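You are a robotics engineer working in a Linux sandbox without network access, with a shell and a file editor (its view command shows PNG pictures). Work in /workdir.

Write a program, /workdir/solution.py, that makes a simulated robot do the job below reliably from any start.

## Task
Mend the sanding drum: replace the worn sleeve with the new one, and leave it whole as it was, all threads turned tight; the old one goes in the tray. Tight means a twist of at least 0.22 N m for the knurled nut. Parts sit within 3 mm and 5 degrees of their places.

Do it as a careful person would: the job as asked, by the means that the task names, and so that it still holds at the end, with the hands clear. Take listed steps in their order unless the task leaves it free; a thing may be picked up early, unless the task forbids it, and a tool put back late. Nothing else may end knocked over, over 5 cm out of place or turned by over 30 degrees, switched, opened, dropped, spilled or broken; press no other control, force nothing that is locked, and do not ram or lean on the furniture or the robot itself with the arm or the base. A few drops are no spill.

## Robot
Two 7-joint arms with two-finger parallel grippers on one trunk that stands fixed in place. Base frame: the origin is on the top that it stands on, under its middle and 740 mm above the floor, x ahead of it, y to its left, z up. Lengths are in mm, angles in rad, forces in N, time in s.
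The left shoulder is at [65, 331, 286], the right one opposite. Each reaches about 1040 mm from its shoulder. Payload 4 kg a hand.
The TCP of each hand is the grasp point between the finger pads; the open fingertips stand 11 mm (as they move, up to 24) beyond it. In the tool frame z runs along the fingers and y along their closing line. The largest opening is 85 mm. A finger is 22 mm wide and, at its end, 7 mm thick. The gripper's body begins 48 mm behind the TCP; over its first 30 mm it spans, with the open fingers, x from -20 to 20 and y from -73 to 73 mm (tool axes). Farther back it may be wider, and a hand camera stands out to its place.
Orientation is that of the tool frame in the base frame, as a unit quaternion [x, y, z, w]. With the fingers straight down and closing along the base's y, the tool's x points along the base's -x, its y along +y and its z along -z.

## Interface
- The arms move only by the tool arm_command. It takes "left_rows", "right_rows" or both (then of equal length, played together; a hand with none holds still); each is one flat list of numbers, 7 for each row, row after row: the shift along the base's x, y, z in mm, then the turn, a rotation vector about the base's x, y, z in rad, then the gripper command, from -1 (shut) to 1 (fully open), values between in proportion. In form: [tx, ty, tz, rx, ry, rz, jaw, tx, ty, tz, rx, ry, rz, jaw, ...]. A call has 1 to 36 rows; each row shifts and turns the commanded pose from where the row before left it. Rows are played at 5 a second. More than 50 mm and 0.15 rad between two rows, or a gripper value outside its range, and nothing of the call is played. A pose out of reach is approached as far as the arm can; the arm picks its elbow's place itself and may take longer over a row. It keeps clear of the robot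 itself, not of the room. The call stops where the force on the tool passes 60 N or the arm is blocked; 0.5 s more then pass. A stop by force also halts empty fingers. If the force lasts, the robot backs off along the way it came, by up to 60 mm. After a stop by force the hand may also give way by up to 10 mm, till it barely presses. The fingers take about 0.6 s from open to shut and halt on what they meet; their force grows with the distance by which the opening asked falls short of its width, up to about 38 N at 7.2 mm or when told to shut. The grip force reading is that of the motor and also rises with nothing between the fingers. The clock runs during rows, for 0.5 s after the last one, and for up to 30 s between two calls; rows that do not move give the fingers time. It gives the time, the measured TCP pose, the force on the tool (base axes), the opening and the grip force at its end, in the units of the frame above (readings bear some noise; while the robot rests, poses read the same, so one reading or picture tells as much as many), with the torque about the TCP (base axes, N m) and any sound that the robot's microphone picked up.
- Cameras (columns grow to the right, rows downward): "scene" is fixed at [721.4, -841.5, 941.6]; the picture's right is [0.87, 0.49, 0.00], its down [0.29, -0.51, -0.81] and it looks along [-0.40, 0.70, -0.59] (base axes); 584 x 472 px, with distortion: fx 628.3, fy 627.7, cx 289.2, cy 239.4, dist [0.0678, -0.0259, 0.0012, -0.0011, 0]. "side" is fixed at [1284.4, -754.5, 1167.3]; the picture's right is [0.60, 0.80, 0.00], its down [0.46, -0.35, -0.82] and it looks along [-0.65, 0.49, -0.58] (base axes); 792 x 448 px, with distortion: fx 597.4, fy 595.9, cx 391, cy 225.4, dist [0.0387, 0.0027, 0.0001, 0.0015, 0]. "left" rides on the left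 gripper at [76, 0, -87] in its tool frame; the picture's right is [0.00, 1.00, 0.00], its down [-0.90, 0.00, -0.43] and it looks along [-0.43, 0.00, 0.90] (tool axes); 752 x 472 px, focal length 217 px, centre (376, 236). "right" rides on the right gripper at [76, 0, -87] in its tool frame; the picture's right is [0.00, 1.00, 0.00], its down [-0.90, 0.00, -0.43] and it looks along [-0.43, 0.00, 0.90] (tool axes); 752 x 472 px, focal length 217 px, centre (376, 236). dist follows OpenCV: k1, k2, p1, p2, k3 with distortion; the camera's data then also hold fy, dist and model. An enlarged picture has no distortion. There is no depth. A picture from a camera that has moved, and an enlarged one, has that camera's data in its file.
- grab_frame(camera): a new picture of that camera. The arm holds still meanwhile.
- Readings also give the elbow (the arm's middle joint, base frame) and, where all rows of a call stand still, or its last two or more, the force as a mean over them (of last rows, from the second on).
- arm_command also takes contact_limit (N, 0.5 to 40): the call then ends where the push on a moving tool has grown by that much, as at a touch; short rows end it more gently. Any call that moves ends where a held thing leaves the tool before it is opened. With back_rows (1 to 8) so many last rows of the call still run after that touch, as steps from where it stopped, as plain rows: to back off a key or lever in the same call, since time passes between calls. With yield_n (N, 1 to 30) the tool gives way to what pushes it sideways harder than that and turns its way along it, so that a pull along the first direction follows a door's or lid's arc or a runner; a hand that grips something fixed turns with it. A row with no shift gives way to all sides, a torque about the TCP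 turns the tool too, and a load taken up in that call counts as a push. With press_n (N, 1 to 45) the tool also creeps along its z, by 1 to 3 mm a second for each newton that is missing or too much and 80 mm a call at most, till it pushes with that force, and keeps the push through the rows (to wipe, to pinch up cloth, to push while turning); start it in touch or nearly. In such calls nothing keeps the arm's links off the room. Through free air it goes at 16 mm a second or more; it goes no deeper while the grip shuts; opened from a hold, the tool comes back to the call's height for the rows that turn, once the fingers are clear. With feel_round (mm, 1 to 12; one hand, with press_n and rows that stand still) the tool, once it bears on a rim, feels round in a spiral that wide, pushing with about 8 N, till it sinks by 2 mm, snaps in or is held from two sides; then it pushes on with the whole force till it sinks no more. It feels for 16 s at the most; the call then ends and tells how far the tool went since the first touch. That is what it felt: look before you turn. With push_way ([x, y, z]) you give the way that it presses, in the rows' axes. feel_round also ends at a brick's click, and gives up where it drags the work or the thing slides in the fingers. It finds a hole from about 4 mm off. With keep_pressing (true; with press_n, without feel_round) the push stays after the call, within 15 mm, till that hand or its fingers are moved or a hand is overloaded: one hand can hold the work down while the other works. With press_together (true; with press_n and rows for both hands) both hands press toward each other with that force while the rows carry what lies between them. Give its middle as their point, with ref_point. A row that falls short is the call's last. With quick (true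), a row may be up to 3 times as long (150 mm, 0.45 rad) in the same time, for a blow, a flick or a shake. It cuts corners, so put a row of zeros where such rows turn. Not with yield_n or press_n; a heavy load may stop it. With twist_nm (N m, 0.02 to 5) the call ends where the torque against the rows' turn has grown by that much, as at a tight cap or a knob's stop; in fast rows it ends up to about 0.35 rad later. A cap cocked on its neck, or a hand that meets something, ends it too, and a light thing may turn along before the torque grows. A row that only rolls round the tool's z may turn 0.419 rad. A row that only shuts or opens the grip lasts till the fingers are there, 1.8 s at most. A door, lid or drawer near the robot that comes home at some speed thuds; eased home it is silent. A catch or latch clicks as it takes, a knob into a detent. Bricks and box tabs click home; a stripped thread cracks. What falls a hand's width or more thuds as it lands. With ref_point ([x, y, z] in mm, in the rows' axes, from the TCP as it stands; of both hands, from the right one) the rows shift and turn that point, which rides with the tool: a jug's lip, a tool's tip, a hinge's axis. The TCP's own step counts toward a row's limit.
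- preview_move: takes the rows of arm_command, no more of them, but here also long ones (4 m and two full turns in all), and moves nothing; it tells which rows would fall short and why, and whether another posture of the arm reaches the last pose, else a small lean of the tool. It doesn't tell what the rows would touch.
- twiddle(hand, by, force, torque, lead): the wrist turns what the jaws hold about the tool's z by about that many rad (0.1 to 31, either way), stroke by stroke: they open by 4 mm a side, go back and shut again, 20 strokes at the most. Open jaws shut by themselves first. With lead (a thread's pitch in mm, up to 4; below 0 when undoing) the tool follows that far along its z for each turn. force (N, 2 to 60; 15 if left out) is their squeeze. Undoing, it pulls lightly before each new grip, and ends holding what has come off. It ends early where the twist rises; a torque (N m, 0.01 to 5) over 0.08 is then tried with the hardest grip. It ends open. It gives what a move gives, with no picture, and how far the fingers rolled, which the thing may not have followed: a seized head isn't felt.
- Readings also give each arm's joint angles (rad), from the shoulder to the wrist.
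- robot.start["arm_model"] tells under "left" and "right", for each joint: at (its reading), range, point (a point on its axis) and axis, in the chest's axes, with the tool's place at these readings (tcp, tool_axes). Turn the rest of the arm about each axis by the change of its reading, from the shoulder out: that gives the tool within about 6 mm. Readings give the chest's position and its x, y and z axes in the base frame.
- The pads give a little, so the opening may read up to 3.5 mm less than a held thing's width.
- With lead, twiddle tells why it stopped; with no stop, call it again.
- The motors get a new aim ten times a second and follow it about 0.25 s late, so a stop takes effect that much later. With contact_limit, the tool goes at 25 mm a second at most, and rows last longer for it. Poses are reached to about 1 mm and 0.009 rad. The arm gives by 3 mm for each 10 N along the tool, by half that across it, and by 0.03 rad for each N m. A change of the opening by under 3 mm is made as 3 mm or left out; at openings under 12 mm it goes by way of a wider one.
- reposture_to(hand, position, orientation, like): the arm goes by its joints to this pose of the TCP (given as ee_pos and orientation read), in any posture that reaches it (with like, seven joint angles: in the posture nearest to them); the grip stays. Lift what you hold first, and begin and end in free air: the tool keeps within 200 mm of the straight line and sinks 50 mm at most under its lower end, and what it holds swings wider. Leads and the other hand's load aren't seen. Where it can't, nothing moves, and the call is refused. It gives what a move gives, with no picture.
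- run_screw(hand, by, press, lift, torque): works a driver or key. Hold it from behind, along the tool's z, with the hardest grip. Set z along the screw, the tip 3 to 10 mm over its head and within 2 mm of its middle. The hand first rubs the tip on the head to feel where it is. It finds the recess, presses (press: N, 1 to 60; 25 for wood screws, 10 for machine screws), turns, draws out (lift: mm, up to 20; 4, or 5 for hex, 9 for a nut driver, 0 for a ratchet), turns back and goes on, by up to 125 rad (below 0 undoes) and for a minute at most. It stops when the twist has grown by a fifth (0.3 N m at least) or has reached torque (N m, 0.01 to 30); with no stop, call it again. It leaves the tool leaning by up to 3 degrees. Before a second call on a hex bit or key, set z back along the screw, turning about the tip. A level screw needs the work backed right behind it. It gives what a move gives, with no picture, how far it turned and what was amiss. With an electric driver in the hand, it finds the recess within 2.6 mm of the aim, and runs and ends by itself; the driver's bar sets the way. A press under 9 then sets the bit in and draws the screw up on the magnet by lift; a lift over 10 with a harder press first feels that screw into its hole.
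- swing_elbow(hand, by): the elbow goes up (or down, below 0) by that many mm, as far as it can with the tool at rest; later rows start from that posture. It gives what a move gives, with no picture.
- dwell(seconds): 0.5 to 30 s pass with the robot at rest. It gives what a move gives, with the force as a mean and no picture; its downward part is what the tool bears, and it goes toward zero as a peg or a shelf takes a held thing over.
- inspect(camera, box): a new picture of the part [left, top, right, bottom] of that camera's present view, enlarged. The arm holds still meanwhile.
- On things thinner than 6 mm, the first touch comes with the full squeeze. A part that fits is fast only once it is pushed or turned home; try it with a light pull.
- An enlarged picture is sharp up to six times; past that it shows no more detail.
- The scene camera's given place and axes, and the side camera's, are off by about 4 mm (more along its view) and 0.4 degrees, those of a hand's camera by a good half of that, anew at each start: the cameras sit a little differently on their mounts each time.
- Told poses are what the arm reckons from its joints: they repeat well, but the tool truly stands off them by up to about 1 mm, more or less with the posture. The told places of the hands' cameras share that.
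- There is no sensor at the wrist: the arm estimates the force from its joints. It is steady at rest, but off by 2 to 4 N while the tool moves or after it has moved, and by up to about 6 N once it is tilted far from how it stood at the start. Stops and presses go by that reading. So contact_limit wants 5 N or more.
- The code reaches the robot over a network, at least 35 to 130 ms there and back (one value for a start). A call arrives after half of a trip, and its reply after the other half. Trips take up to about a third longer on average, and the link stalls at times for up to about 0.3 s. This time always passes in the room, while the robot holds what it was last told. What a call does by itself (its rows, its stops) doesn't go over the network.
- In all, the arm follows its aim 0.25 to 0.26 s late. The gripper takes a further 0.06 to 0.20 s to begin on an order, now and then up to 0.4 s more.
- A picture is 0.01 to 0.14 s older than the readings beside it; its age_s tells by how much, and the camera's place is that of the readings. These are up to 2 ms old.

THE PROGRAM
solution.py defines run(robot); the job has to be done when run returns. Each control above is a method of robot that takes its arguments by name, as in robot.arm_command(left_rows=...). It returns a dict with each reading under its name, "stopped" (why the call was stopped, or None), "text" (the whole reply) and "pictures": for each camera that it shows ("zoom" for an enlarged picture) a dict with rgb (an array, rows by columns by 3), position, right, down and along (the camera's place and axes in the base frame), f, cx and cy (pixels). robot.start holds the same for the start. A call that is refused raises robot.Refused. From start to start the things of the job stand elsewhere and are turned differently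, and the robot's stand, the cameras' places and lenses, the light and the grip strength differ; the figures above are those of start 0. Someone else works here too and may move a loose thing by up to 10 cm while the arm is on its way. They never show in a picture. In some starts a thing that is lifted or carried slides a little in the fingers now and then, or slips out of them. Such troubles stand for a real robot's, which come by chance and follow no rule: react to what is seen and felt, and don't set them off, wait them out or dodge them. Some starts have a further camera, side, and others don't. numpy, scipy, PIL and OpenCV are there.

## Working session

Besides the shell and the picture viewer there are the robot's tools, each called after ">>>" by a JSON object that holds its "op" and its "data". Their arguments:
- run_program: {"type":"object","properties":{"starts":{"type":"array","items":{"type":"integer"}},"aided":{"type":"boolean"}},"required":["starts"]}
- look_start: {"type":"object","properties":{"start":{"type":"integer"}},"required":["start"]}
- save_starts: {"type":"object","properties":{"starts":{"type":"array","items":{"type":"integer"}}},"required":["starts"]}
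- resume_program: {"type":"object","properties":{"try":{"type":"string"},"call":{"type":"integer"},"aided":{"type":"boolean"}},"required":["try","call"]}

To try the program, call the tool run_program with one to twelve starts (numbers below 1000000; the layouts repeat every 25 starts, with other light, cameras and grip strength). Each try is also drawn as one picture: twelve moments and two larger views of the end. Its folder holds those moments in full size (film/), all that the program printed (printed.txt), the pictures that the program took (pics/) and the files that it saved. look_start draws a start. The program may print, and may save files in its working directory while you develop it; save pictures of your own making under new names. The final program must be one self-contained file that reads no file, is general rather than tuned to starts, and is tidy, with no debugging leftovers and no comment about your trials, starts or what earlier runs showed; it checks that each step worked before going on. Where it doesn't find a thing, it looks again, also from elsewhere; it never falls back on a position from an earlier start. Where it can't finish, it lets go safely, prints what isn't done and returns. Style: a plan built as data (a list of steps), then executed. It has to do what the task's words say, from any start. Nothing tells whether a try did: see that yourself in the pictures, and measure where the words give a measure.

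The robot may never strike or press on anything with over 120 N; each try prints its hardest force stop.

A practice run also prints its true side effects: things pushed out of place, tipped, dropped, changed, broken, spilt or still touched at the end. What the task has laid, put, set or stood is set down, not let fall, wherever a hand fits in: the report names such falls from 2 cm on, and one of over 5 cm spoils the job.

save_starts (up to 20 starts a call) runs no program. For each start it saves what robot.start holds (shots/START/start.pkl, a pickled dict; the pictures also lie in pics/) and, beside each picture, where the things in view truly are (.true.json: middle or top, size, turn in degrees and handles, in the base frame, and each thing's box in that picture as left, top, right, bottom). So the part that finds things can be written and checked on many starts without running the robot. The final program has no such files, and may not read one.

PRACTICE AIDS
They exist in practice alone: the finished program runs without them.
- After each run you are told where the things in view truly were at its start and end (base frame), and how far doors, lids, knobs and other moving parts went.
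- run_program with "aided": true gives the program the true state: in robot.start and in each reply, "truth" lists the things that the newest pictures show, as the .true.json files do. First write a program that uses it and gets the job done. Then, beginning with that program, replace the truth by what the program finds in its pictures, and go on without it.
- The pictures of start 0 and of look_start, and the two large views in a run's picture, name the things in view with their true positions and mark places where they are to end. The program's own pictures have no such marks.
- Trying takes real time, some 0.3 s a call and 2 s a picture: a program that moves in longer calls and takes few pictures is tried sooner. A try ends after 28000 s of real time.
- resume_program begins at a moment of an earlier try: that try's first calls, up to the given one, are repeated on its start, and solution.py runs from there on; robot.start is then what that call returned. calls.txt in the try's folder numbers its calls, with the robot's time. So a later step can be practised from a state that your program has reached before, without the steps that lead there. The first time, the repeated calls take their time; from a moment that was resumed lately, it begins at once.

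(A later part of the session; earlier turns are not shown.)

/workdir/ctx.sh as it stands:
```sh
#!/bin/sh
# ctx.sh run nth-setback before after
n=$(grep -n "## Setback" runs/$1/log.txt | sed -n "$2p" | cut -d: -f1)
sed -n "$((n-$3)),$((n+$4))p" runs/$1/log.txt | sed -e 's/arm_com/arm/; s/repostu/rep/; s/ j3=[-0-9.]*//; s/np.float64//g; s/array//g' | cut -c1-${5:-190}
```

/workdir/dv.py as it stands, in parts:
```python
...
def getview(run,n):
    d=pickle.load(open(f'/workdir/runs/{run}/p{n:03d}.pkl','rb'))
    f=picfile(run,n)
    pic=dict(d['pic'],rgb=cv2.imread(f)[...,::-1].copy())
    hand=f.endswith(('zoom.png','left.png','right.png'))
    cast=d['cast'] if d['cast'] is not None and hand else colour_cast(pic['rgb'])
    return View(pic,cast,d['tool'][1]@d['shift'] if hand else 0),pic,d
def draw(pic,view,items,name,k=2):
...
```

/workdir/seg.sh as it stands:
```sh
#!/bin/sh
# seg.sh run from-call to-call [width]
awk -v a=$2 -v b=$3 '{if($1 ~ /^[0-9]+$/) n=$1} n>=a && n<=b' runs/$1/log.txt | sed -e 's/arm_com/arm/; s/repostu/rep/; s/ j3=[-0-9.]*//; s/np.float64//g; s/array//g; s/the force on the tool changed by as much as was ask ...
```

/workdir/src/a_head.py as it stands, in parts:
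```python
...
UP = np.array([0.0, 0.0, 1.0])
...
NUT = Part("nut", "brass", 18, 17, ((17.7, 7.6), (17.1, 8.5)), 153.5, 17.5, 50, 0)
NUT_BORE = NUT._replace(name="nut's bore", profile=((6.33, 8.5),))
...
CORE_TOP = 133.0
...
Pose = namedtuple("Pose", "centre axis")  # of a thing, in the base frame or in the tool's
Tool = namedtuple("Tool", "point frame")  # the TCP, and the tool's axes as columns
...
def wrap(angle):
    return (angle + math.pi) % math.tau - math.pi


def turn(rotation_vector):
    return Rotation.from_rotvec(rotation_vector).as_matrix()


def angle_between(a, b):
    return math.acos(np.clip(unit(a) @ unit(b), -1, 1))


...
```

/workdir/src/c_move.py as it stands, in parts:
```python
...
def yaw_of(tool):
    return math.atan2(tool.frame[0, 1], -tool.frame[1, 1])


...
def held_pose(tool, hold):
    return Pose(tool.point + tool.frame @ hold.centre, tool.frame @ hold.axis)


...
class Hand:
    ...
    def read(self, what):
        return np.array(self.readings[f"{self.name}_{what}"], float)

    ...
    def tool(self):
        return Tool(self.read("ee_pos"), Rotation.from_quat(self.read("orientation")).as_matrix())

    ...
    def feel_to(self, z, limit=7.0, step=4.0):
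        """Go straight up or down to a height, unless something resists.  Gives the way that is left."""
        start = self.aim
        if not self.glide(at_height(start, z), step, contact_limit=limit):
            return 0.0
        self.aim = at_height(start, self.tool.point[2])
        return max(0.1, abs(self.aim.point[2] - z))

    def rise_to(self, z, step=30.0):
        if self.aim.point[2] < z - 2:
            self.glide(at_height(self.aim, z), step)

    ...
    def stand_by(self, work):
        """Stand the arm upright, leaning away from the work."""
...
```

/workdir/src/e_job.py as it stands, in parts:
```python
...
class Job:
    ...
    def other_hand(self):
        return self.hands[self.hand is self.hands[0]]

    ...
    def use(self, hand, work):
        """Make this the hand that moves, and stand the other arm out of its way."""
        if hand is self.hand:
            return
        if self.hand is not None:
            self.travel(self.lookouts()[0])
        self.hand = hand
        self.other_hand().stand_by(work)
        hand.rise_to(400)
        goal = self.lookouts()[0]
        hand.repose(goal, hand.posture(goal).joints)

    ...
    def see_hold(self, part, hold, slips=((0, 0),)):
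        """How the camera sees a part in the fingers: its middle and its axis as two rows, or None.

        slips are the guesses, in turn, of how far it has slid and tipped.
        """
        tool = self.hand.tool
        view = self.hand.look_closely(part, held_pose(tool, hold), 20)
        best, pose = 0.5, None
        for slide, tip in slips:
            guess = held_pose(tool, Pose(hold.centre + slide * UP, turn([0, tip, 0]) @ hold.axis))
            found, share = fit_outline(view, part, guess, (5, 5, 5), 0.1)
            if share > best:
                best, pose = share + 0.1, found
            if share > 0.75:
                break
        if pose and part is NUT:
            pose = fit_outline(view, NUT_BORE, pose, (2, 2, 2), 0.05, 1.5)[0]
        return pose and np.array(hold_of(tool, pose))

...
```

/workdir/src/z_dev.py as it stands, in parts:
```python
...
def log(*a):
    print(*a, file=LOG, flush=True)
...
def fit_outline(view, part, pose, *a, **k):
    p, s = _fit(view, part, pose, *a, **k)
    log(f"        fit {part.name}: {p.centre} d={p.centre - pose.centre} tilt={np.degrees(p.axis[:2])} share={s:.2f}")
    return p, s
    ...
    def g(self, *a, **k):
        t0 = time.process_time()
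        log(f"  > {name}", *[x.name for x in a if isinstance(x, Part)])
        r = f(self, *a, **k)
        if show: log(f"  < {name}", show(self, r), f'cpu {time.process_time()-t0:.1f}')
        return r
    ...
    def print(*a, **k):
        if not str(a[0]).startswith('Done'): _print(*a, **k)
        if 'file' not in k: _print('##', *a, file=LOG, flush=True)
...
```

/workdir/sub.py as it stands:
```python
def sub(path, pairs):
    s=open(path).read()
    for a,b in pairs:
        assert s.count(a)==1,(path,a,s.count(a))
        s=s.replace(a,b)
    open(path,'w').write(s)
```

```bash
cd /workdir && ./ctx.sh 038_start87 3 36 48 185
```

```text
 182 t=308.2 rep r p=[130.7 241.  370. ] yaw=-41 tilt=20.2 w=50.2 g=0.0 F=[0.4, 0.3, -0.6] Tz=0.17  
 184 t=310.1 arm r p=[130.3 241.2 204.7] yaw=-41 tilt=20.3 w=50.2 g=0.3 F=[-1.3, 1.8, 1.1] Tz=0.16  
 185 grab_frame right 
 186 t=311.8 arm r p=[130.3 240.9  72.3] yaw=-41 tilt=20.2 w=50.2 g=0.1 F=[-0.9, 0.2, 0.5] Tz=-0.03  
 187 inspect right 
        fit nut: [129.84 240.89   8.51] d=[ 0.47 -1.17  0.01] tilt=[ 0. -0.] share=1.00
        fit nut's bore: [129.82 240.88   8.76] d=[-0.02 -0.02  0.25] tilt=[-0. -0.] share=1.00
 188 t=312.9 arm r p=[131.2 239.8  71.6] yaw=-41 tilt=20.2 w=50.2 g=0.1 F=[-0.9, 1.3, -0.2] Tz=0.07  
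 189 t=315.3 arm r p=[131.3 239.8  26.7] yaw=-41 tilt=20.2 w=50.2 g=0.0 F=[-0.6, 0.1, 1.5] Tz=0.16 {'contact_limit': 9} 
 190 t=316.8 arm r p=[131.4 240.   27.2] yaw=-41 tilt=20.2 w=35.7 g=26.9 F=[0.2, 0.4, 1.2] Tz=0.18  
  > lift nut
 191 inspect right [('knurled nut', [130.0, 242.0, 9.0], 0, -109.0)]
        fit nut: [130.25 241.79   8.4 ] d=[ 0.19  0.64 -0.11] tilt=[ 0.22 -0.58] share=0.80
        fit nut's bore: [130.26 241.77   8.53] d=[ 0.02 -0.01  0.13] tilt=[-0.2  -0.29] share=1.00
 192 t=318.3 arm r p=[131.1 239.6  72. ] yaw=-41 tilt=20.1 w=35.7 g=26.8 F=[0.2, 0.0, -0.4] Tz=0.08  
  < lift (([ 4.78,  0.  , 18.16]), ([-19.74,   0.  ]), 'bias', ([-0.25, -0.  ,  0.07,  0.  ,  0.  , -0.  ])) cpu 0.1
 194 t=320.0 arm r p=[130.9 239.7 205.8] yaw=-41 tilt=20.1 w=35.7 g=26.7 F=[-1.4, 1.3, -0.6] Tz=-0.09  
 195 t=322.1 rep r p=[141.5 159.6 207. ] yaw=-20 tilt=19.9 w=35.7 g=26.7 F=[-0.6, 1.3, -1.4] Tz=0.04  
 196 t=324.0 rep r p=[152.4  79.7 206.1] yaw=-0 tilt=20.3 w=35.7 g=26.8 F=[-0.6, 1.0, -1.1] Tz=0.15  
  > measure_hold
 197 inspect right [('knurled nut', [150.0, 80.0, 188.0], 0, -68.0)]
        fit nut: [150.37  79.73 187.02] d=[-0.22  0.11 -0.39] tilt=[ 0.84 -0.65] share=0.69
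        fit nut: [148.39  79.66 185.78] d=[0.92 0.07 6.81] tilt=[ 1.27 -0.59] share=0.73
        fit nut: [146.09  79.34 169.99] d=[ 1.73 -0.22 -0.54] tilt=[-6.    1.24] share=0.62
        fit nut: [150.38  79.67 187.03] d=[-0.21  0.04 -0.38] tilt=[ 0.4  -0.99] share=0.73
        fit nut: [148.68  82.29 176.  ] d=[ 1.2   2.7  -2.97] tilt=[-21.06   1.27] share=0.42
        fit nut: [145.4   82.71 173.62] d=[1.04 3.16 3.09] tilt=[-20.82   0.71] share=0.42
        fit nut: [156.4   79.69 187.84] d=[5.81 0.07 0.43] tilt=[15.38  0.15] share=0.81
        fit nut's bore: [156.89  78.44 187.3 ] d=[ 0.49 -1.25 -0.54] tilt=[15.57 -0.37] share=0.21
  < measure_hold (([10.98,  1.17, 16.01]), ([-4.54,  0.58])) cpu 0.1
 198 t=325.2 arm r p=[141.9  81.3 206. ] yaw=0 tilt=4.7 w=35.7 g=26.5 F=[-0.3, 1.5, -0.2] Tz=0.01  
 199 t=327.2 arm r p=[140.9  81.  188.9] yaw=0 tilt=5.0 w=35.7 g=27.0 F=[-1.6, 1.6, -1.0] Tz=-0.09 {'contact_limit': 7.0} ["stopped in row 7 (right hand): the force on the tool changed 
 200 t=338.0 arm r p=[141.2  80.2 184.2] yaw=-0 tilt=3.3 w=35.0 g=26.6 F=[-0.4, 0.0, 1.9] Tz=-0.03 {'press_n': 10, 'feel_round': 3, 'push_way': [0, 0, -1]} ['the right tool went since t
 201 t=339.2 arm r p=[141.1  80.2 184.3] yaw=-0 tilt=3.2 w=35.0 g=26.7 F=[-0.6, 0.3, 2.0] Tz=-0.03 {'contact_limit': 7.0} ["stopped in row 2 (right hand): the force on the tool changed 
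 202 t=346.7 arm r p=[141.3  79.  184.4] yaw=-1 tilt=3.7 w=35.0 g=26.4 F=[-0.2, 2.7, -0.2] Tz=0.18 {'press_n': 10, 'feel_round': 3, 'push_way': [0, 0, -1]} ['the right tool went since t
 203 t=347.8 arm r p=[141.3  79.  184.5] yaw=-1 tilt=3.7 w=35.0 g=26.7 F=[-0.3, 2.8, 0.1] Tz=0.18 {'contact_limit': 7.0} ["stopped in row 2 (right hand): the force on the tool changed b
## Setback while trying to put the nut back: the nut didn't go on.
  > recover
 204 t=348.8 arm r p=[140.9  78.8 210.4] yaw=-1 tilt=3.7 w=35.0 g=27.5 F=[-0.6, 0.3, -1.0] Tz=0.0  
 205 t=349.8 rep r p=[140.8  80.8 210. ] yaw=0 tilt=4.5 w=35.0 g=26.9 F=[-2.1, 0.0, -1.1] Tz=-0.05  
 207 t=350.7 arm r p=[141.3  81.4 204.8] yaw=0 tilt=4.5 w=35.0 g=26.4 F=[-0.9, 0.2, -1.5] Tz=0.0  
  > measure_hold
 208 inspect right [('knurled nut', [144.0, 81.0, 187.0], 34, -77.0)]
        fit nut: [147.88  81.56 182.63] d=[-3.12  1.51 -5.36] tilt=[-8.58 -0.9 ] share=0.57
        fit nut: [146.53  79.81 181.03] d=[-3.76 -0.14  2.01] tilt=[-8.04  3.58] share=0.62
        fit nut: [150.78  79.93 168.42] d=[ 1.19  0.1  -1.63] tilt=[0.27 0.15] share=0.22
        fit nut: [148.39  79.48 183.16] d=[-2.61 -0.57 -4.84] tilt=[-9.44  4.63] share=0.62
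        fit nut: [150.32  81.07 175.05] d=[ 0.02  1.12 -3.97] tilt=[-27.04   0.6 ] share=0.49
        fit nut: [145.5   81.35 168.63] d=[-4.09  1.51 -1.42] tilt=[-25.53   0.66] share=0.55
        fit nut: [143.71  79.53 186.53] d=[-7.28 -0.52 -1.47] tilt=[11.92  4.14] share=0.50
        fit nut: [153.68  81.76 177.79] d=[ 3.38  1.81 -1.24] tilt=[18.46 -0.04] share=0.21
        fit nut: [150.54  84.83 167.18] d=[ 0.94  4.99 -2.87] tilt=[16.28  1.47] share=0.30
        fit nut's bore: [148.03  80.68 182.51] d=[ 0.16 -0.88 -0.12] tilt=[-8.57 -1.03] share=0.07
  < measure_hold (([ 8.69,  0.47, 21.64]), ([-13.  ,   1.68])) cpu 0.2
 209 t=351.9 arm r p=[147.5  81.3 203.9] yaw=0 tilt=13.2 w=35.0 g=27.1 F=[0.0, 0.4, -0.7] Tz=0.04  
 210 t=353.7 arm r p=[146.4  81.2 191.7] yaw=1 tilt=13.1 w=35.0 g=26.9 F=[-0.5, -0.3, 0.5] Tz=0.03 {'contact_limit': 7.0} ["stopped in row 6 (right hand): the force on the tool changed 
 211 t=356.4 arm r p=[146.   80.7 184.7] yaw=-0 tilt=13.5 w=35.0 g=26.9 F=[-1.2, 0.7, 1.0] Tz=0.06 {'press_n': 10, 'feel_round': 3, 'push_way': [0, 0, -1]} ['the right tool went since t
 212 t=357.2 arm r p=[146.   80.7 184.7] yaw=-0 tilt=13.5 w=35.0 g=26.6 F=[-1.3, 0.4, 3.1] Tz=0.05 {'contact_limit': 7.0} 
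 213 t=358.2 arm r p=[146.2  80.3 182.6] yaw=-0 tilt=13.5 w=50.5 g=0.1 F=[-0.9, 1.8, 0.2] Tz=0.16  
 214 t=359.4 arm r p=[146.1  80.2 228.5] yaw=-0 tilt=13.4 w=50.5 g=0.1 F=[-0.6, 1.0, 0.1] Tz=0.07  
 215 inspect right [('knurled nut', [147.0, 80.0, 167.0], 24, -76.0)]
        fit nut: [150.67  80.05 166.91] d=[-0.1   0.3   2.91] tilt=[-0.  0.] share=0.66
        fit nut: [150.5   79.76 165.62] d=[-0.27 -0.    1.62] tilt=[-2.62  2.38] share=0.71
## Setback while trying to put the nut back: the nut is not in its place.
  > recover
 216 t=360.9 arm r p=[146.3  80.2 228.4] yaw=-0 tilt=13.5 w=64.2 g=0.0 F=[-0.7, 0.9, 0.0] Tz=0.06  
  > whereabouts nut
  < whereabouts (([150.67,  80.05, 166.91]), ([-0.,  0.,  1.])) cpu 0.0
  > plan_grip nut
  < plan_grip ((0.0), (-3.6575305807317733)) cpu 0.0
 217 t=362.0 arm r p=[146.3  80.2 228.4] yaw=-0 tilt=13.5 w=50.5 g=0.1 F=[-0.4, 0.9, -0.2] Tz=0.06  
 218 t=363.5 rep r p=[150.4  80.3 229.2] yaw=-4 tilt=0.2 w=50.5 g=0.1 F=[-0.3, 1.6, 0.4] Tz=0.04  
 219 inspect right 
        fit nut: [148.91  80.21 166.91] d=[-1.76  0.16 -0.  ] tilt=[-0. -0.] share=0.70
        fit nut: [153.87  79.77 173.77] d=[ 3.2  -0.29  6.86] tilt=[-9.57  1.22] share=0.81
        fit nut's bore: [148.9   80.22 171.46] d=[-0.01  0.01  4.55] tilt=[-0. -0.] share=0.47
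 220 t=364.5 arm r p=[148.9  80.4 229.5] yaw=-4 tilt=0.3 w=50.5 g=0.2 F=[-0.6, 1.8, 0.3] Tz=0.05  
 221 t=367.1 arm r p=[148.8  80.3 184.1] yaw=-4 tilt=0.4 w=50.5 g=0.0 F=[-1.0, 1.3, -0.1] Tz=0.07 {'contact_limit': 9} 
 222 t=368.2 arm r p=[148.7  80.  184.3] yaw=-4 tilt=0.4 w=35.3 g=27.0 F=[-0.6, 0.4, 0.2] Tz=0.04  
  > lift nut
 223 inspect right [('knurled nut', [147.0, 80.0, 167.0], 24, -77.0)]
        fit nut: [150.94  79.82 166.33] d=[ 2.06 -0.06 -0.58] tilt=[-3.71 -0.55] share=0.54
        fit nut's bore: [151.08  82.01 166.47] d=[0.13 2.19 0.14] tilt=[-3.73  0.4 ] share=0.12
 224 t=369.4 arm r p=[149.1  80.  205.8] yaw=-4 tilt=0.1 w=35.3 g=26.9 F=[-0.7, 1.3, -0.8] Tz=-0.1  
  < lift (([ 0.22, -0.  , 17.39]), ([-0.1,  0. ]), 'bias', ([ 2.05, -0.  ,  0.42, -0.05,  0.  ,  0.  ])) cpu 0.0
```

```bash
cd /workdir && cat dv.py mont.py; ls runs/038_start87/pics | sed -n 1,200p | tr '\n' ' ' | cut -c1-1500
```

```text
import glob,json,pickle,time,sys,os
exec(''.join(open(f).read() for f in sorted(glob.glob('/workdir/src/[a-e]_*.py'))))
np.set_printoptions(precision=2,suppress=True,linewidth=200)
def picfile(run,n):
    ns=[int(x[-7:-4]) for x in sorted(glob.glob(f'/workdir/runs/{run}/p[0-9]*.pkl'))]
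    fs=[x for x in sorted(glob.glob(f'/workdir/runs/{run}/pics/*.png'),key=lambda x:int(x.split('/')[-1].split('_')[0])) if '/000_' not in x]
    return fs[len(fs)-len(ns)+ns.index(n)]
def getview(run,n):
    d=pickle.load(open(f'/workdir/runs/{run}/p{n:03d}.pkl','rb'))
    f=picfile(run,n)
    pic=dict(d['pic'],rgb=cv2.imread(f)[...,::-1].copy())
    hand=f.endswith(('zoom.png','left.png','right.png'))
    cast=d['cast'] if d['cast'] is not None and hand else colour_cast(pic['rgb'])
    return View(pic,cast,d['tool'][1]@d['shift'] if hand else 0),pic,d
def draw(pic,view,items,name,k=2):
    im=cv2.resize(pic['rgb'][...,::-1],None,fx=k,fy=k,interpolation=cv2.INTER_CUBIC)
    for part,pose in items:
        pts,n=silhouette(view,part,pose); px=view.project(pts)
        g,f=edge_gaps(view,part.colour,px,n,8)
        for p,nn,gg,ff in zip(px,n,g,f):
            cv2.circle(im,tuple(np.round(((p+.5)*k-.5)*8).astype(int)),12,(0,255,0),-1,cv2.LINE_AA,3)
            if ff: cv2.circle(im,tuple(np.round(((p+nn*gg+.5)*k-.5)*8).astype(int)),10,(0,255,255),-1,cv2.LINE_AA,3)
    cv2.imwrite(name,im)
import sys,cv2,numpy as np
out=sys.argv[1]; cols=int(sys.argv[2]); W=int(sys.argv[3]); fs=sys.argv[4:]
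H=int(W*0.66); ims=[]
for f in fs:
    im=cv2.imread(f); k=min(W/im.shape[1],H/im.shape[0]); im=cv2.resize(im,None,fx=k,fy=k,interpolation=cv2.INTER_AREA if k<1 else cv2.INTER_CUBIC)[:H,:W]
    c=np.zeros((H,W,3),np.uint8); c[:im.shape[0],:im.shape[1]]=im
    cv2.putText(c,'/'.join(f.split('/')[-2:])[-34:-4],(4,16),0,0.5,(0,255,255),1); ims.append(c)
while len(ims)%cols: ims.append(ims[0]*0)
cv2.imwrite(out,np.vstack([np.hstack(ims[i:i+cols]) for i in range(0,len(ims),cols)]))
000_left.json 000_left.png 000_right.json 000_right.png 000_scene.json 000_scene.png 000_side.json 000_side.png 005_right.json 005_right.png 008_right.json 008_right.png 011_right.json 011_right.png 017_zoom.json 017_zoom.png 020_zoom.json 020_zoom.png 022_zoom.json 022_zoom.png 026_zoom.json 026_zoom.png 048_zoom.json 048_zoom.png 067_zoom.json 067_zoom.png 085_zoom.json 085_zoom.png 088_zoom.json 088_zoom.png 094_right.json 094_right.png 096_right.json 096_right.png 097_zoom.json 097_zoom.png 102_zoom.json 102_zoom.png 107_zoom.json 107_zoom.png 110_right.json 110_right.png 116_zoom.json 116_zoom.png 121_zoom.json 121_zoom.png 125_zoom.json 125_zoom.png 132_right.json 132_right.png 138_zoom.json 138_zoom.png 143_zoom.json 143_zoom.png 147_right.json 147_right.png 149_zoom.json 149_zoom.png 153_zoom.json 153_zoom.png 160_zoom.json 160_zoom.png 166_zoom.json 166_zoom.png 168_right.json 168_right.png 170_zoom.json 170_zoom.png 174_zoom.json 174_zoom.png 180_zoom.json 180_zoom.png 185_zoom.json 185_zoom.png 190_right.json 190_right.png 192_zoom.json 192_zoom.png 196_zoom.json 196_zoom.png 203_right.json 203_right.png 210_right.json 210_right.png 211_zoom.json 211_zoom.png 220_right.json 220_right.png 222_zoom.json 222_zoom.png 226_zoom.json 226_zoom.png 232_zoom.json 232_zoom.png 245_zoom.json 245_zoom.png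 252_zoom.json 252_zoom.png 256_zoom.json 256_zoom.png 261_zoom.json 261_zoom.png 264_zoom.json 264_zoom.png 271_zoom.json 271_zoom.png 273_zoom.json 273_zoom.png 290_zoom.jso
```

```bash
cd /workdir && cat > t8.py <<'E'
exec(open('/workdir/dv.py').read())
run='038_start87'
fs=[]
for n,c,ax in ((191,[130.26,241.77,8.5],UP),(197,[150.37,79.73,187.0],UP),(208,[144,81,187],UP),(215,[147,80,167],UP),(219,[147,80,167],UP),(223,[147,80,167],UP)):
    v,pic,d=getview(run,n)
    draw(pic,v,[(NUT,Pose(np.array(c,float),ax))],f'v/a{n}.png',1)
    fs.append(f'v/a{n}.png')
    if n==197:
        print(fit_outline(v,NUT_BORE,Pose(np.array(c,float),ax),(2,2,2),0.05,1.5))
os.system('python mont.py m.png 3 520 '+' '.join(fs))
E
python t8.py
```

```text
(Pose(centre=array([150.75,  79.81, 187.34]), axis=array([ 0.01, -0.  ,  1.  ])), np.float64(1.0))
```

View /workdir/m.png

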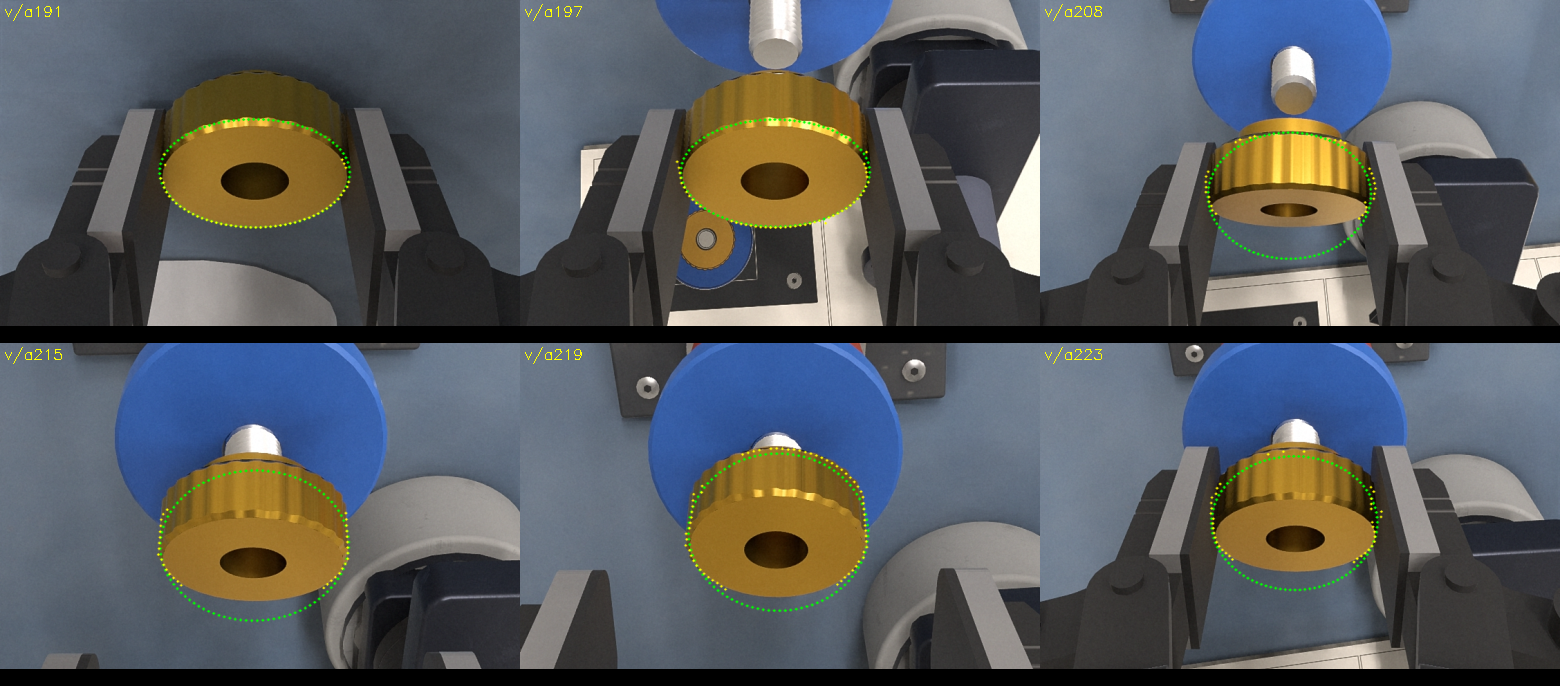

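```bash
cd /workdir && ./seg.sh 038_start87 224 250 170 | head -50; ls runs | tr '\n' ' ' | cut -c1-2500
```

```text
 224 t=369.4 arm r p=[149.1 80. 205.8] yaw=-4 tilt=0.1 w=35.3 g=26.9 F=[-0.7, 1.3, -0.8] Tz=-0.1 
 < lift (([ 0.22, -0. , 17.39]), ([-0.1, 0. ]), 'bias', ([ 2.05, -0. , 0.42, -0.05, 0. , 0. ])) cpu 0.0
 225 t=370.4 rep r p=[150.7 79.8 204.5] yaw=0 tilt=0.2 w=35.3 g=26.8 F=[-0.3, 0.8, 0.3] Tz=0.01 
 > measure_hold
 226 inspect right [('knurled nut', [149.0, 80.0, 187.0], 24, -73.0)]
 fit nut: [152.03 79.65 185.4 ] d=[ 1.14 -0.12 -1.71] tilt=[-2.56 0.36] share=0.56
 fit nut: [149.77 80.7 182.52] d=[-1.1 0.95 4.41] tilt=[-1. -2.26] share=0.54
 fit nut: [151.95 80.31 168.09] d=[ 1.09 0.58 -1.02] tilt=[4.05 0.79] share=0.24
 fit nut: [146.95 79.79 185.34] d=[-3.94 0.02 -1.78] tilt=[-24.23 -0.06] share=0.86
 fit nut's bore: [148.12 79.78 186. ] d=[ 1.17 -0.01 0.66] tilt=[-22.86 -0.11] share=1.00
 < measure_hold (([-4.59, -0.02, 18.09]), ([-20.44, 0.17])) cpu 0.1
 227 t=371.7 arm r p=[160.6 79.9 205.2] yaw=0 tilt=20.9 w=35.3 g=26.8 F=[-0.5, 0.9, -0.4] Tz=0.17 
 228 t=373.7 arm r p=[161.4 79.9 187.4] yaw=-0 tilt=20.9 w=35.3 g=26.8 F=[0.0, 0.3, 0.1] Tz=0.06 {'cl': 7.0} ["stopped in row 7 (right hand): TOUCH
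 229 t=379.3 arm r p=[157.7 79.8 179.2] yaw=-0 tilt=21.0 w=35.0 g=26.9 F=[-0.3, 1.0, 0.1] Tz=0.16 {'press_n': 10, 'feel_round': 3, 'push_way': [0, 0, -1]} ['the right too
 230 t=380.4 arm r p=[157.7 79.8 179.2] yaw=-0 tilt=21.0 w=35.0 g=26.9 F=[-0.3, 0.9, 0.3] Tz=0.15 {'cl': 7.0} ["stopped in row 1 (right hand): TOUCH
 231 t=381.4 arm r p=[157.7 79.8 179.2] yaw=-0 tilt=21.0 w=50.5 g=0.0 F=[-0.5, 1.3, -0.1] Tz=0.16 
 232 t=382.6 arm r p=[158.5 79.5 224.2] yaw=-0 tilt=20.9 w=50.5 g=0.0 F=[-0.4, 0.5, -0.5] Tz=0.05 
 233 inspect right [('knurled nut', [150.0, 80.0, 164.0], 0, -73.0)]
 fit nut: [150.84 79.83 163.83] d=[ 0.07 0.07 -0.17] tilt=[ 0. -0.] share=1.00
## Done: put the nut back.
 > whereabouts nut
 < whereabouts (([150.84, 79.83, 163.83]), ([ 0., -0., 1.])) cpu 0.0
 234 t=384.5 rep r p=[150.6 79.6 215.3] yaw=-0 tilt=0.3 w=50.5 g=0.0 F=[-0.7, 0.8, -0.8] Tz=0.04 
 235 inspect right 
 fit nut: [150.79 79.6 163.69] d=[ 0.02 -0.16 -0.13] tilt=[ 0. -0.] share=1.00
 236 t=386.7 arm r p=[150.6 79.6 181.1] yaw=-0 tilt=0.3 w=50.5 g=0.0 F=[-1.1, 1.2, 0.9] Tz=0.09 {'cl': 9} 
 237 t=388.4 arm r p=[151. 80.1 181.3] yaw=57 tilt=0.1 w=50.5 g=0.1 F=[-1.8, 2.9, 0.9] Tz=0.1 
 238 t=391.2 arm r p=[150. 79.1 180.4] yaw=-57 tilt=0.3 w=35.3 g=7.0 F=[-2.1, -1.9, 0.5] Tz=0.06 
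 239 t=393.8 arm r p=[151.1 80.2 181. ] yaw=57 tilt=0.1 w=50.2 g=0.0 F=[0.0, 2.0, 0.1] Tz=-0.06 
 240 t=396.4 arm r p=[150.1 78.9 179.7] yaw=-57 tilt=0.2 w=35.7 g=7.5 F=[-1.8, -1.1, 0.1] Tz=-0.11 
 241 t=398.9 arm r p=[151.3 80.1 180.4] yaw=57 tilt=0.2 w=50.5 g=0.1 F=[-1.3, 0.5, 0.7] Tz=-0.07 
 242 t=401.7 arm r p=[150.1 78.7 179.6] yaw=-58 tilt=0.1 w=36.1 g=9.1 F=[-0.8, -3.6, 0.1] Tz=0.04 
 243 t=404.5 arm r p=[151.1 80. 179.6] yaw=57 tilt=0.4 w=49.8 g=0.1 F=[-1.0, 0.7, 0.9] Tz=0.06 
 244 t=407.3 arm r p=[150. 79. 178.7] yaw=-57 tilt=0.1 w=35.7 g=6.8 F=[-2.3, -0.6, 0.3] Tz=-0.08 
 245 t=409.9 arm r p=[151.2 80.2 178.7] yaw=57 tilt=0.1 w=50.5 g=0.1 F=[-1.6, 1.3, -0.5] Tz=-0.1 
 246 t=412.7 arm r p=[149.8 79.4 177.8] yaw=-57 tilt=0.2 w=35.0 g=5.9 F=[-1.3, -0.2, 0.3] Tz=-0.06 
 247 t=415.3 arm r p=[151.2 79.8 178.3] yaw=57 tilt=0.3 w=50.5 g=0.0 F=[-0.3, 1.3, -0.3] Tz=0.06 
 248 t=417.9 arm r p=[150. 79.4 177.5] yaw=-57 tilt=0.3 w=35.7 g=7.7 F=[-2.4, -1.6, 0.3] Tz=-0.03 
 249 t=420.4 arm r p=[151.3 80. 177.2] yaw=57 tilt=0.1 w=50.2 g=0.2 F=[-0.7, 0.5, 0.1] Tz=0.03 
 250 inspect right [('knurled nut', [150.0, 80.0, 161.0], 0, -37.0)]
 fit nut: [150.84 79.74 160.51] d=[ 0.07 -0.02 0.15] tilt=[0. 0.] share=0.88
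003_start3 004_start0 005_start0 006_start0 007_start0 008_start0 009_start0 010_start0 011_start0 012_start0 013_start0 014_start0 015_start0 016_start0 017_start1 017_start13 017_start14 017_start3 017_start5 017_start7 018_start0 019_start1 019_start13 019_start3 019_start7 020_start13 021_start1 021_start10 021_start11 021_start13 021_start14 021_start16 021_start20 021_start23 021_start3 021_start5 021_start7 021_start8 022_start10 022_start11 022_start13 022_start3 022_start30 022_start31 022_start32 022_start33 022_start34 022_start35 022_start36 022_start37 023_start10 024_start0 024_start1 024_start10 024_start12 024_start13 024_start14 024_start15 024_start2 024_start3 024_start4 024_start6 024_start9 025_start0 025_start1 025_start12 025_start13 025_start14 025_start2 025_start3 026_start12 026_start13 026_start14 026_start15 026_start2 026_start3 026_start6 026_start9 027_start38 027_start39 027_start40 027_start41 027_start42 027_start43 027_start44 027_start45 027_start46 027_start47 027_start48 027_start49 028_start40 029_start39 030_start40 031_start40 032_start39 033_start49 034_start50 034_start51 034_start52 034_start53 034_start54 034_start55 034_start56 034_start57 034_start58 034_start59 034_start60 034_start61 035_start53 036_start53 036_start54 036_start62 036_start63 036_start64 036_start65 036_start66 036_start67 036_start68 036_start69 036_start70 036_start71 037_start72 037_start73 037_start74 037_start75 037_start76 037_start77 037_start78 037_start79 037_start80 037_start81 037_start82 037_start83 038_start84 038_start85 038_start86 038_start87 038_start88 038_start89 038_start90 038_start91 038_start92 038_start93 038_start94 038_start95 
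```

```bash
cd /workdir && cat > t9.py <<'E'
exec(open('/workdir/dv.py').read())
import re
def old(view,part,tool,hold,slips):
    best,pose=0.5,None
    for slide,tip in slips:
        guess=held_pose(tool,Pose(hold.centre+slide*UP,turn([0,tip,0])@hold.axis))
        found,share=fit_outline(view,part,guess,(5,5,5),0.1)
        if share>best: best,pose=share+0.1,found
        if share>0.75: break
    if pose: pose=fit_outline(view,NUT_BORE,pose,(2,2,2),0.05,1.5)[0]
    return pose,best-0.1
def new(view,part,tool,hold,slips):
    best,pose=0.5,None
    for slide,tip in slips:
        guess=held_pose(tool,Pose(hold.centre+slide*UP,turn([0,tip,0])@hold.axis))
        found,share=fit_outline(view,part,guess,(5,5,5),0.1)
        found,more=fit_outline(view,NUT_BORE,found,(2,2,2),0.05,1.5)
        share=(share+more)/2
        if share>best: best,pose=share+0.1,found
        if share>0.75: break
    return pose,best-0.1
SL=[(s,t) for t in (0,0.3,-0.3) for s in (0,9,18)]
cnt=0
for f in sorted(glob.glob('runs/0[23]*/log.txt')):
    run=f.split('/')[1]
    if int(run[:3])<21: continue
    L=open(f).read().replace('np.float64','').replace('array','').split('\n')
    hold=None
    for i,l in enumerate(L):
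        if l.startswith(('  < lift','  < measure_hold')):
            v=[float(x) for x in re.findall(r'-?\d+\.?\d*(?:e-?\d+)?',l.split('cpu')[0])]
            if len(v)>=5:
                a=np.radians(v[3:5]); hold=Pose(np.array(v[:3]),np.append(a,-math.sqrt(max(0,1-a@a))))
        if l.startswith('  > measure_hold') and 'fit nut' in L[i+2]:
            n=int(L[i+1].split()[0])
            try: view,pic,d=getview(run,n)
            except Exception as e: continue
            tr=[t for t in d['truth'] or [] if 'nut' in t['name']]
            if not tr: continue
            tr=tr[0]; tool=Tool(*d['tool']); cnt+=1
            res=[g(view,NUT,tool,hold,SL) for g in (old,new)]
            def s(r):
                p,sh=r
                return 'None' if p is None else f"{p.centre-tr['centre']} tilt {math.degrees(angle_between(p.axis,UP)):.0f} sh {sh:.2f}"
            e=[99 if p is None else np.linalg.norm(p.centre-tr['centre']) for p,_ in res]
            if max(e)>2.2 or tr['tilt']>3 or res[1][1]<0.8: print(run,n,'tilt',tr['tilt'],'| old',s(res[0]),'| new',s(res[1]))
print(cnt)
E
python t9.py
```

```text
021_start20 195 tilt 0 | old [-2.06 -0.03 -1.47] tilt 0 sh 0.85 | new [-2.06 -0.03 -1.47] tilt 0 sh 0.93
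022_start35 189 tilt 178 | old [-4.96  0.26 -4.16] tilt 3 sh 0.89 | new [-4.96  0.26 -4.16] tilt 3 sh 0.94
025_start14 368 tilt 0 | old [-1.33 -0.68 -1.64] tilt 0 sh 0.92 | new [-1.33 -0.68 -1.64] tilt 0 sh 0.96
027_start45 177 tilt 1 | old [-2.04  0.51 -1.62] tilt 1 sh 0.85 | new [-2.04  0.51 -1.62] tilt 1 sh 0.93
036_start64 181 tilt 1 | old [-2.01  0.41 -1.01] tilt 1 sh 0.78 | new [-2.01  0.41 -1.01] tilt 1 sh 0.89
038_start87 197 tilt 0 | old [ 6.92 -1.54 -0.68] tilt 16 sh 0.80 | new [ 0.68 -0.17 -0.7 ] tilt 0 sh 0.84
038_start87 208 tilt 34 | old [ 4.8  -0.8  -3.63] tilt 9 sh 0.60 | new None
038_start87 226 tilt 24 | old [-0.88 -0.22 -1.  ] tilt 24 sh 0.86 | new [-0.88 -0.22 -1.  ] tilt 24 sh 0.93
038_start95 185 tilt 0 | old [-1.97 -0.89 -1.02] tilt 1 sh 0.86 | new [-1.97 -0.89 -1.02] tilt 1 sh 0.93
110
```

```bash
cd /workdir && cp -r src src_v5 && python - <<'E'
from sub import sub
sub('src/e_job.py',[
("""            found, share = fit_outline(view, part, guess, (5, 5, 5), 0.1)
            if share > best:
""","""            found, share = fit_outline(view, part, guess, (5, 5, 5), 0.1)
            if part is NUT:  # its rim may be faint, but its bore is plain
                found, bore_share = fit_outline(view, NUT_BORE, found, (2, 2, 2), 0.05, 1.5)
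                share = (share + bore_share) / 2
            if share > best:
"""),
("""        if pose and part is NUT:
            pose = fit_outline(view, NUT_BORE, pose, (2, 2, 2), 0.05, 1.5)[0]
""",""),
])
E
./build.sh final
python - <<'E'
import ast,re,collections
s=open('/workdir/solution.py').read()
t=ast.parse(s)
names=collections.Counter(re.findall(r'[A-Za-z_]\w*',s))
for n in ast.walk(t):
    if isinstance(n,(ast.FunctionDef,ast.ClassDef)) and names[n.name]<2: print('unused',n.name)
    if isinstance(n,ast.FunctionDef):
        loads={x.id for x in ast.walk(n) if isinstance(x,ast.Name) and isinstance(x.ctx,ast.Load)}
        for x in ast.walk(n):
            if isinstance(x,ast.Name) and isinstance(x.ctx,ast.Store) and x.id not in loads and x.id!='_': print('unused local',n.name,x.id)
        for a in n.args.args:
            if a.arg not in loads and a.arg!='self': print('unused arg',n.name,a.arg)
for n in t.body:
    if isinstance(n,ast.Assign):
        for x in ast.walk(n.targets[0]):
            if isinstance(x,ast.Name) and names[x.id]<2: print('unused const',x.id)
L=s.split('\n')
print(collections.Counter(min(len(l)//5*5,200) for l in L if len(l)>99))
for i,l in enumerate(L):
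    if len(l)>110: print(i+1,len(l),l.strip()[:150])
E
```

```text
1527 solution.py
Counter({100: 36, 105: 18, 110: 6, 115: 2})
830 116 capsules += [(self.drum, self.drum + CORE_TOP * UP, 30), (self.drum - 10 * UP, self.drum - 10 * UP, 74)]
911 113 cost += 0.5 * abs(wrap(yaw_of(tool) - yaw)) + 0.8 * on_drum * abs(wrap(yaw_of(tool) - self.drum_yaw))
1119 115 if np.linalg.norm(centre - hold.centre) > 0.6 + part.height / 60 or angle_between(axis, hold.axis) > 0.045:
1125 113 return abs(self.hand.read("width") - 2 * part.radius + 1) < 4.5 and self.hand.read("gripper_force") > 1.5
1401 112 if not hand.feel_to(height + NUT.grip + 7, 7, 2) and hand.tool.point[2] > height + NUT.grip + 4:
```

```bash
cd /workdir && python - <<'E'
from sub import sub
sub('src/e_job.py',[
("""            capsules += [(self.drum, self.drum + CORE_TOP * UP, 30), (self.drum - 10 * UP, self.drum - 10 * UP, 74)]
""","""            foot = self.drum - 10 * UP
            capsules += [(self.drum, self.drum + CORE_TOP * UP, 30), (foot, foot, 74)]
"""),
("""            cost += 0.5 * abs(wrap(yaw_of(tool) - yaw)) + 0.8 * on_drum * abs(wrap(yaw_of(tool) - self.drum_yaw))
""","""            cost += 0.5 * abs(wrap(yaw_of(tool) - yaw))
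            cost += 0.8 * abs(wrap(yaw_of(tool) - self.drum_yaw)) * on_drum
"""),
("""        if np.linalg.norm(centre - hold.centre) > 0.6 + part.height / 60 or angle_between(axis, hold.axis) > 0.045:
""","""        slid, tipped = np.linalg.norm(centre - hold.centre), angle_between(axis, hold.axis)
        if slid > 0.6 + part.height / 60 or tipped > 0.045:
"""),
("""        return abs(self.hand.read("width") - 2 * part.radius + 1) < 4.5 and self.hand.read("gripper_force") > 1.5
""","""        width, force = self.hand.read("width"), self.hand.read("gripper_force")
        return abs(width - 2 * part.radius + 1) < 4.5 and force > 1.5
"""),
("""                if not hand.feel_to(height + NUT.grip + 7, 7, 2) and hand.tool.point[2] > height + NUT.grip + 4:
""","""                pulled = height + NUT.grip + 7
                if not hand.feel_to(pulled, 7, 2) and hand.tool.point[2] > pulled - 3:
"""),
("""        self.other_hand().stand_by(work)
        hand.rise_to(400)
""","""        self.other_hand().stand_by(work)
        hand.barred.clear()
        hand.rise_to(400)
"""),
])
E
./build.sh
```

```text
1618 solution.py
```

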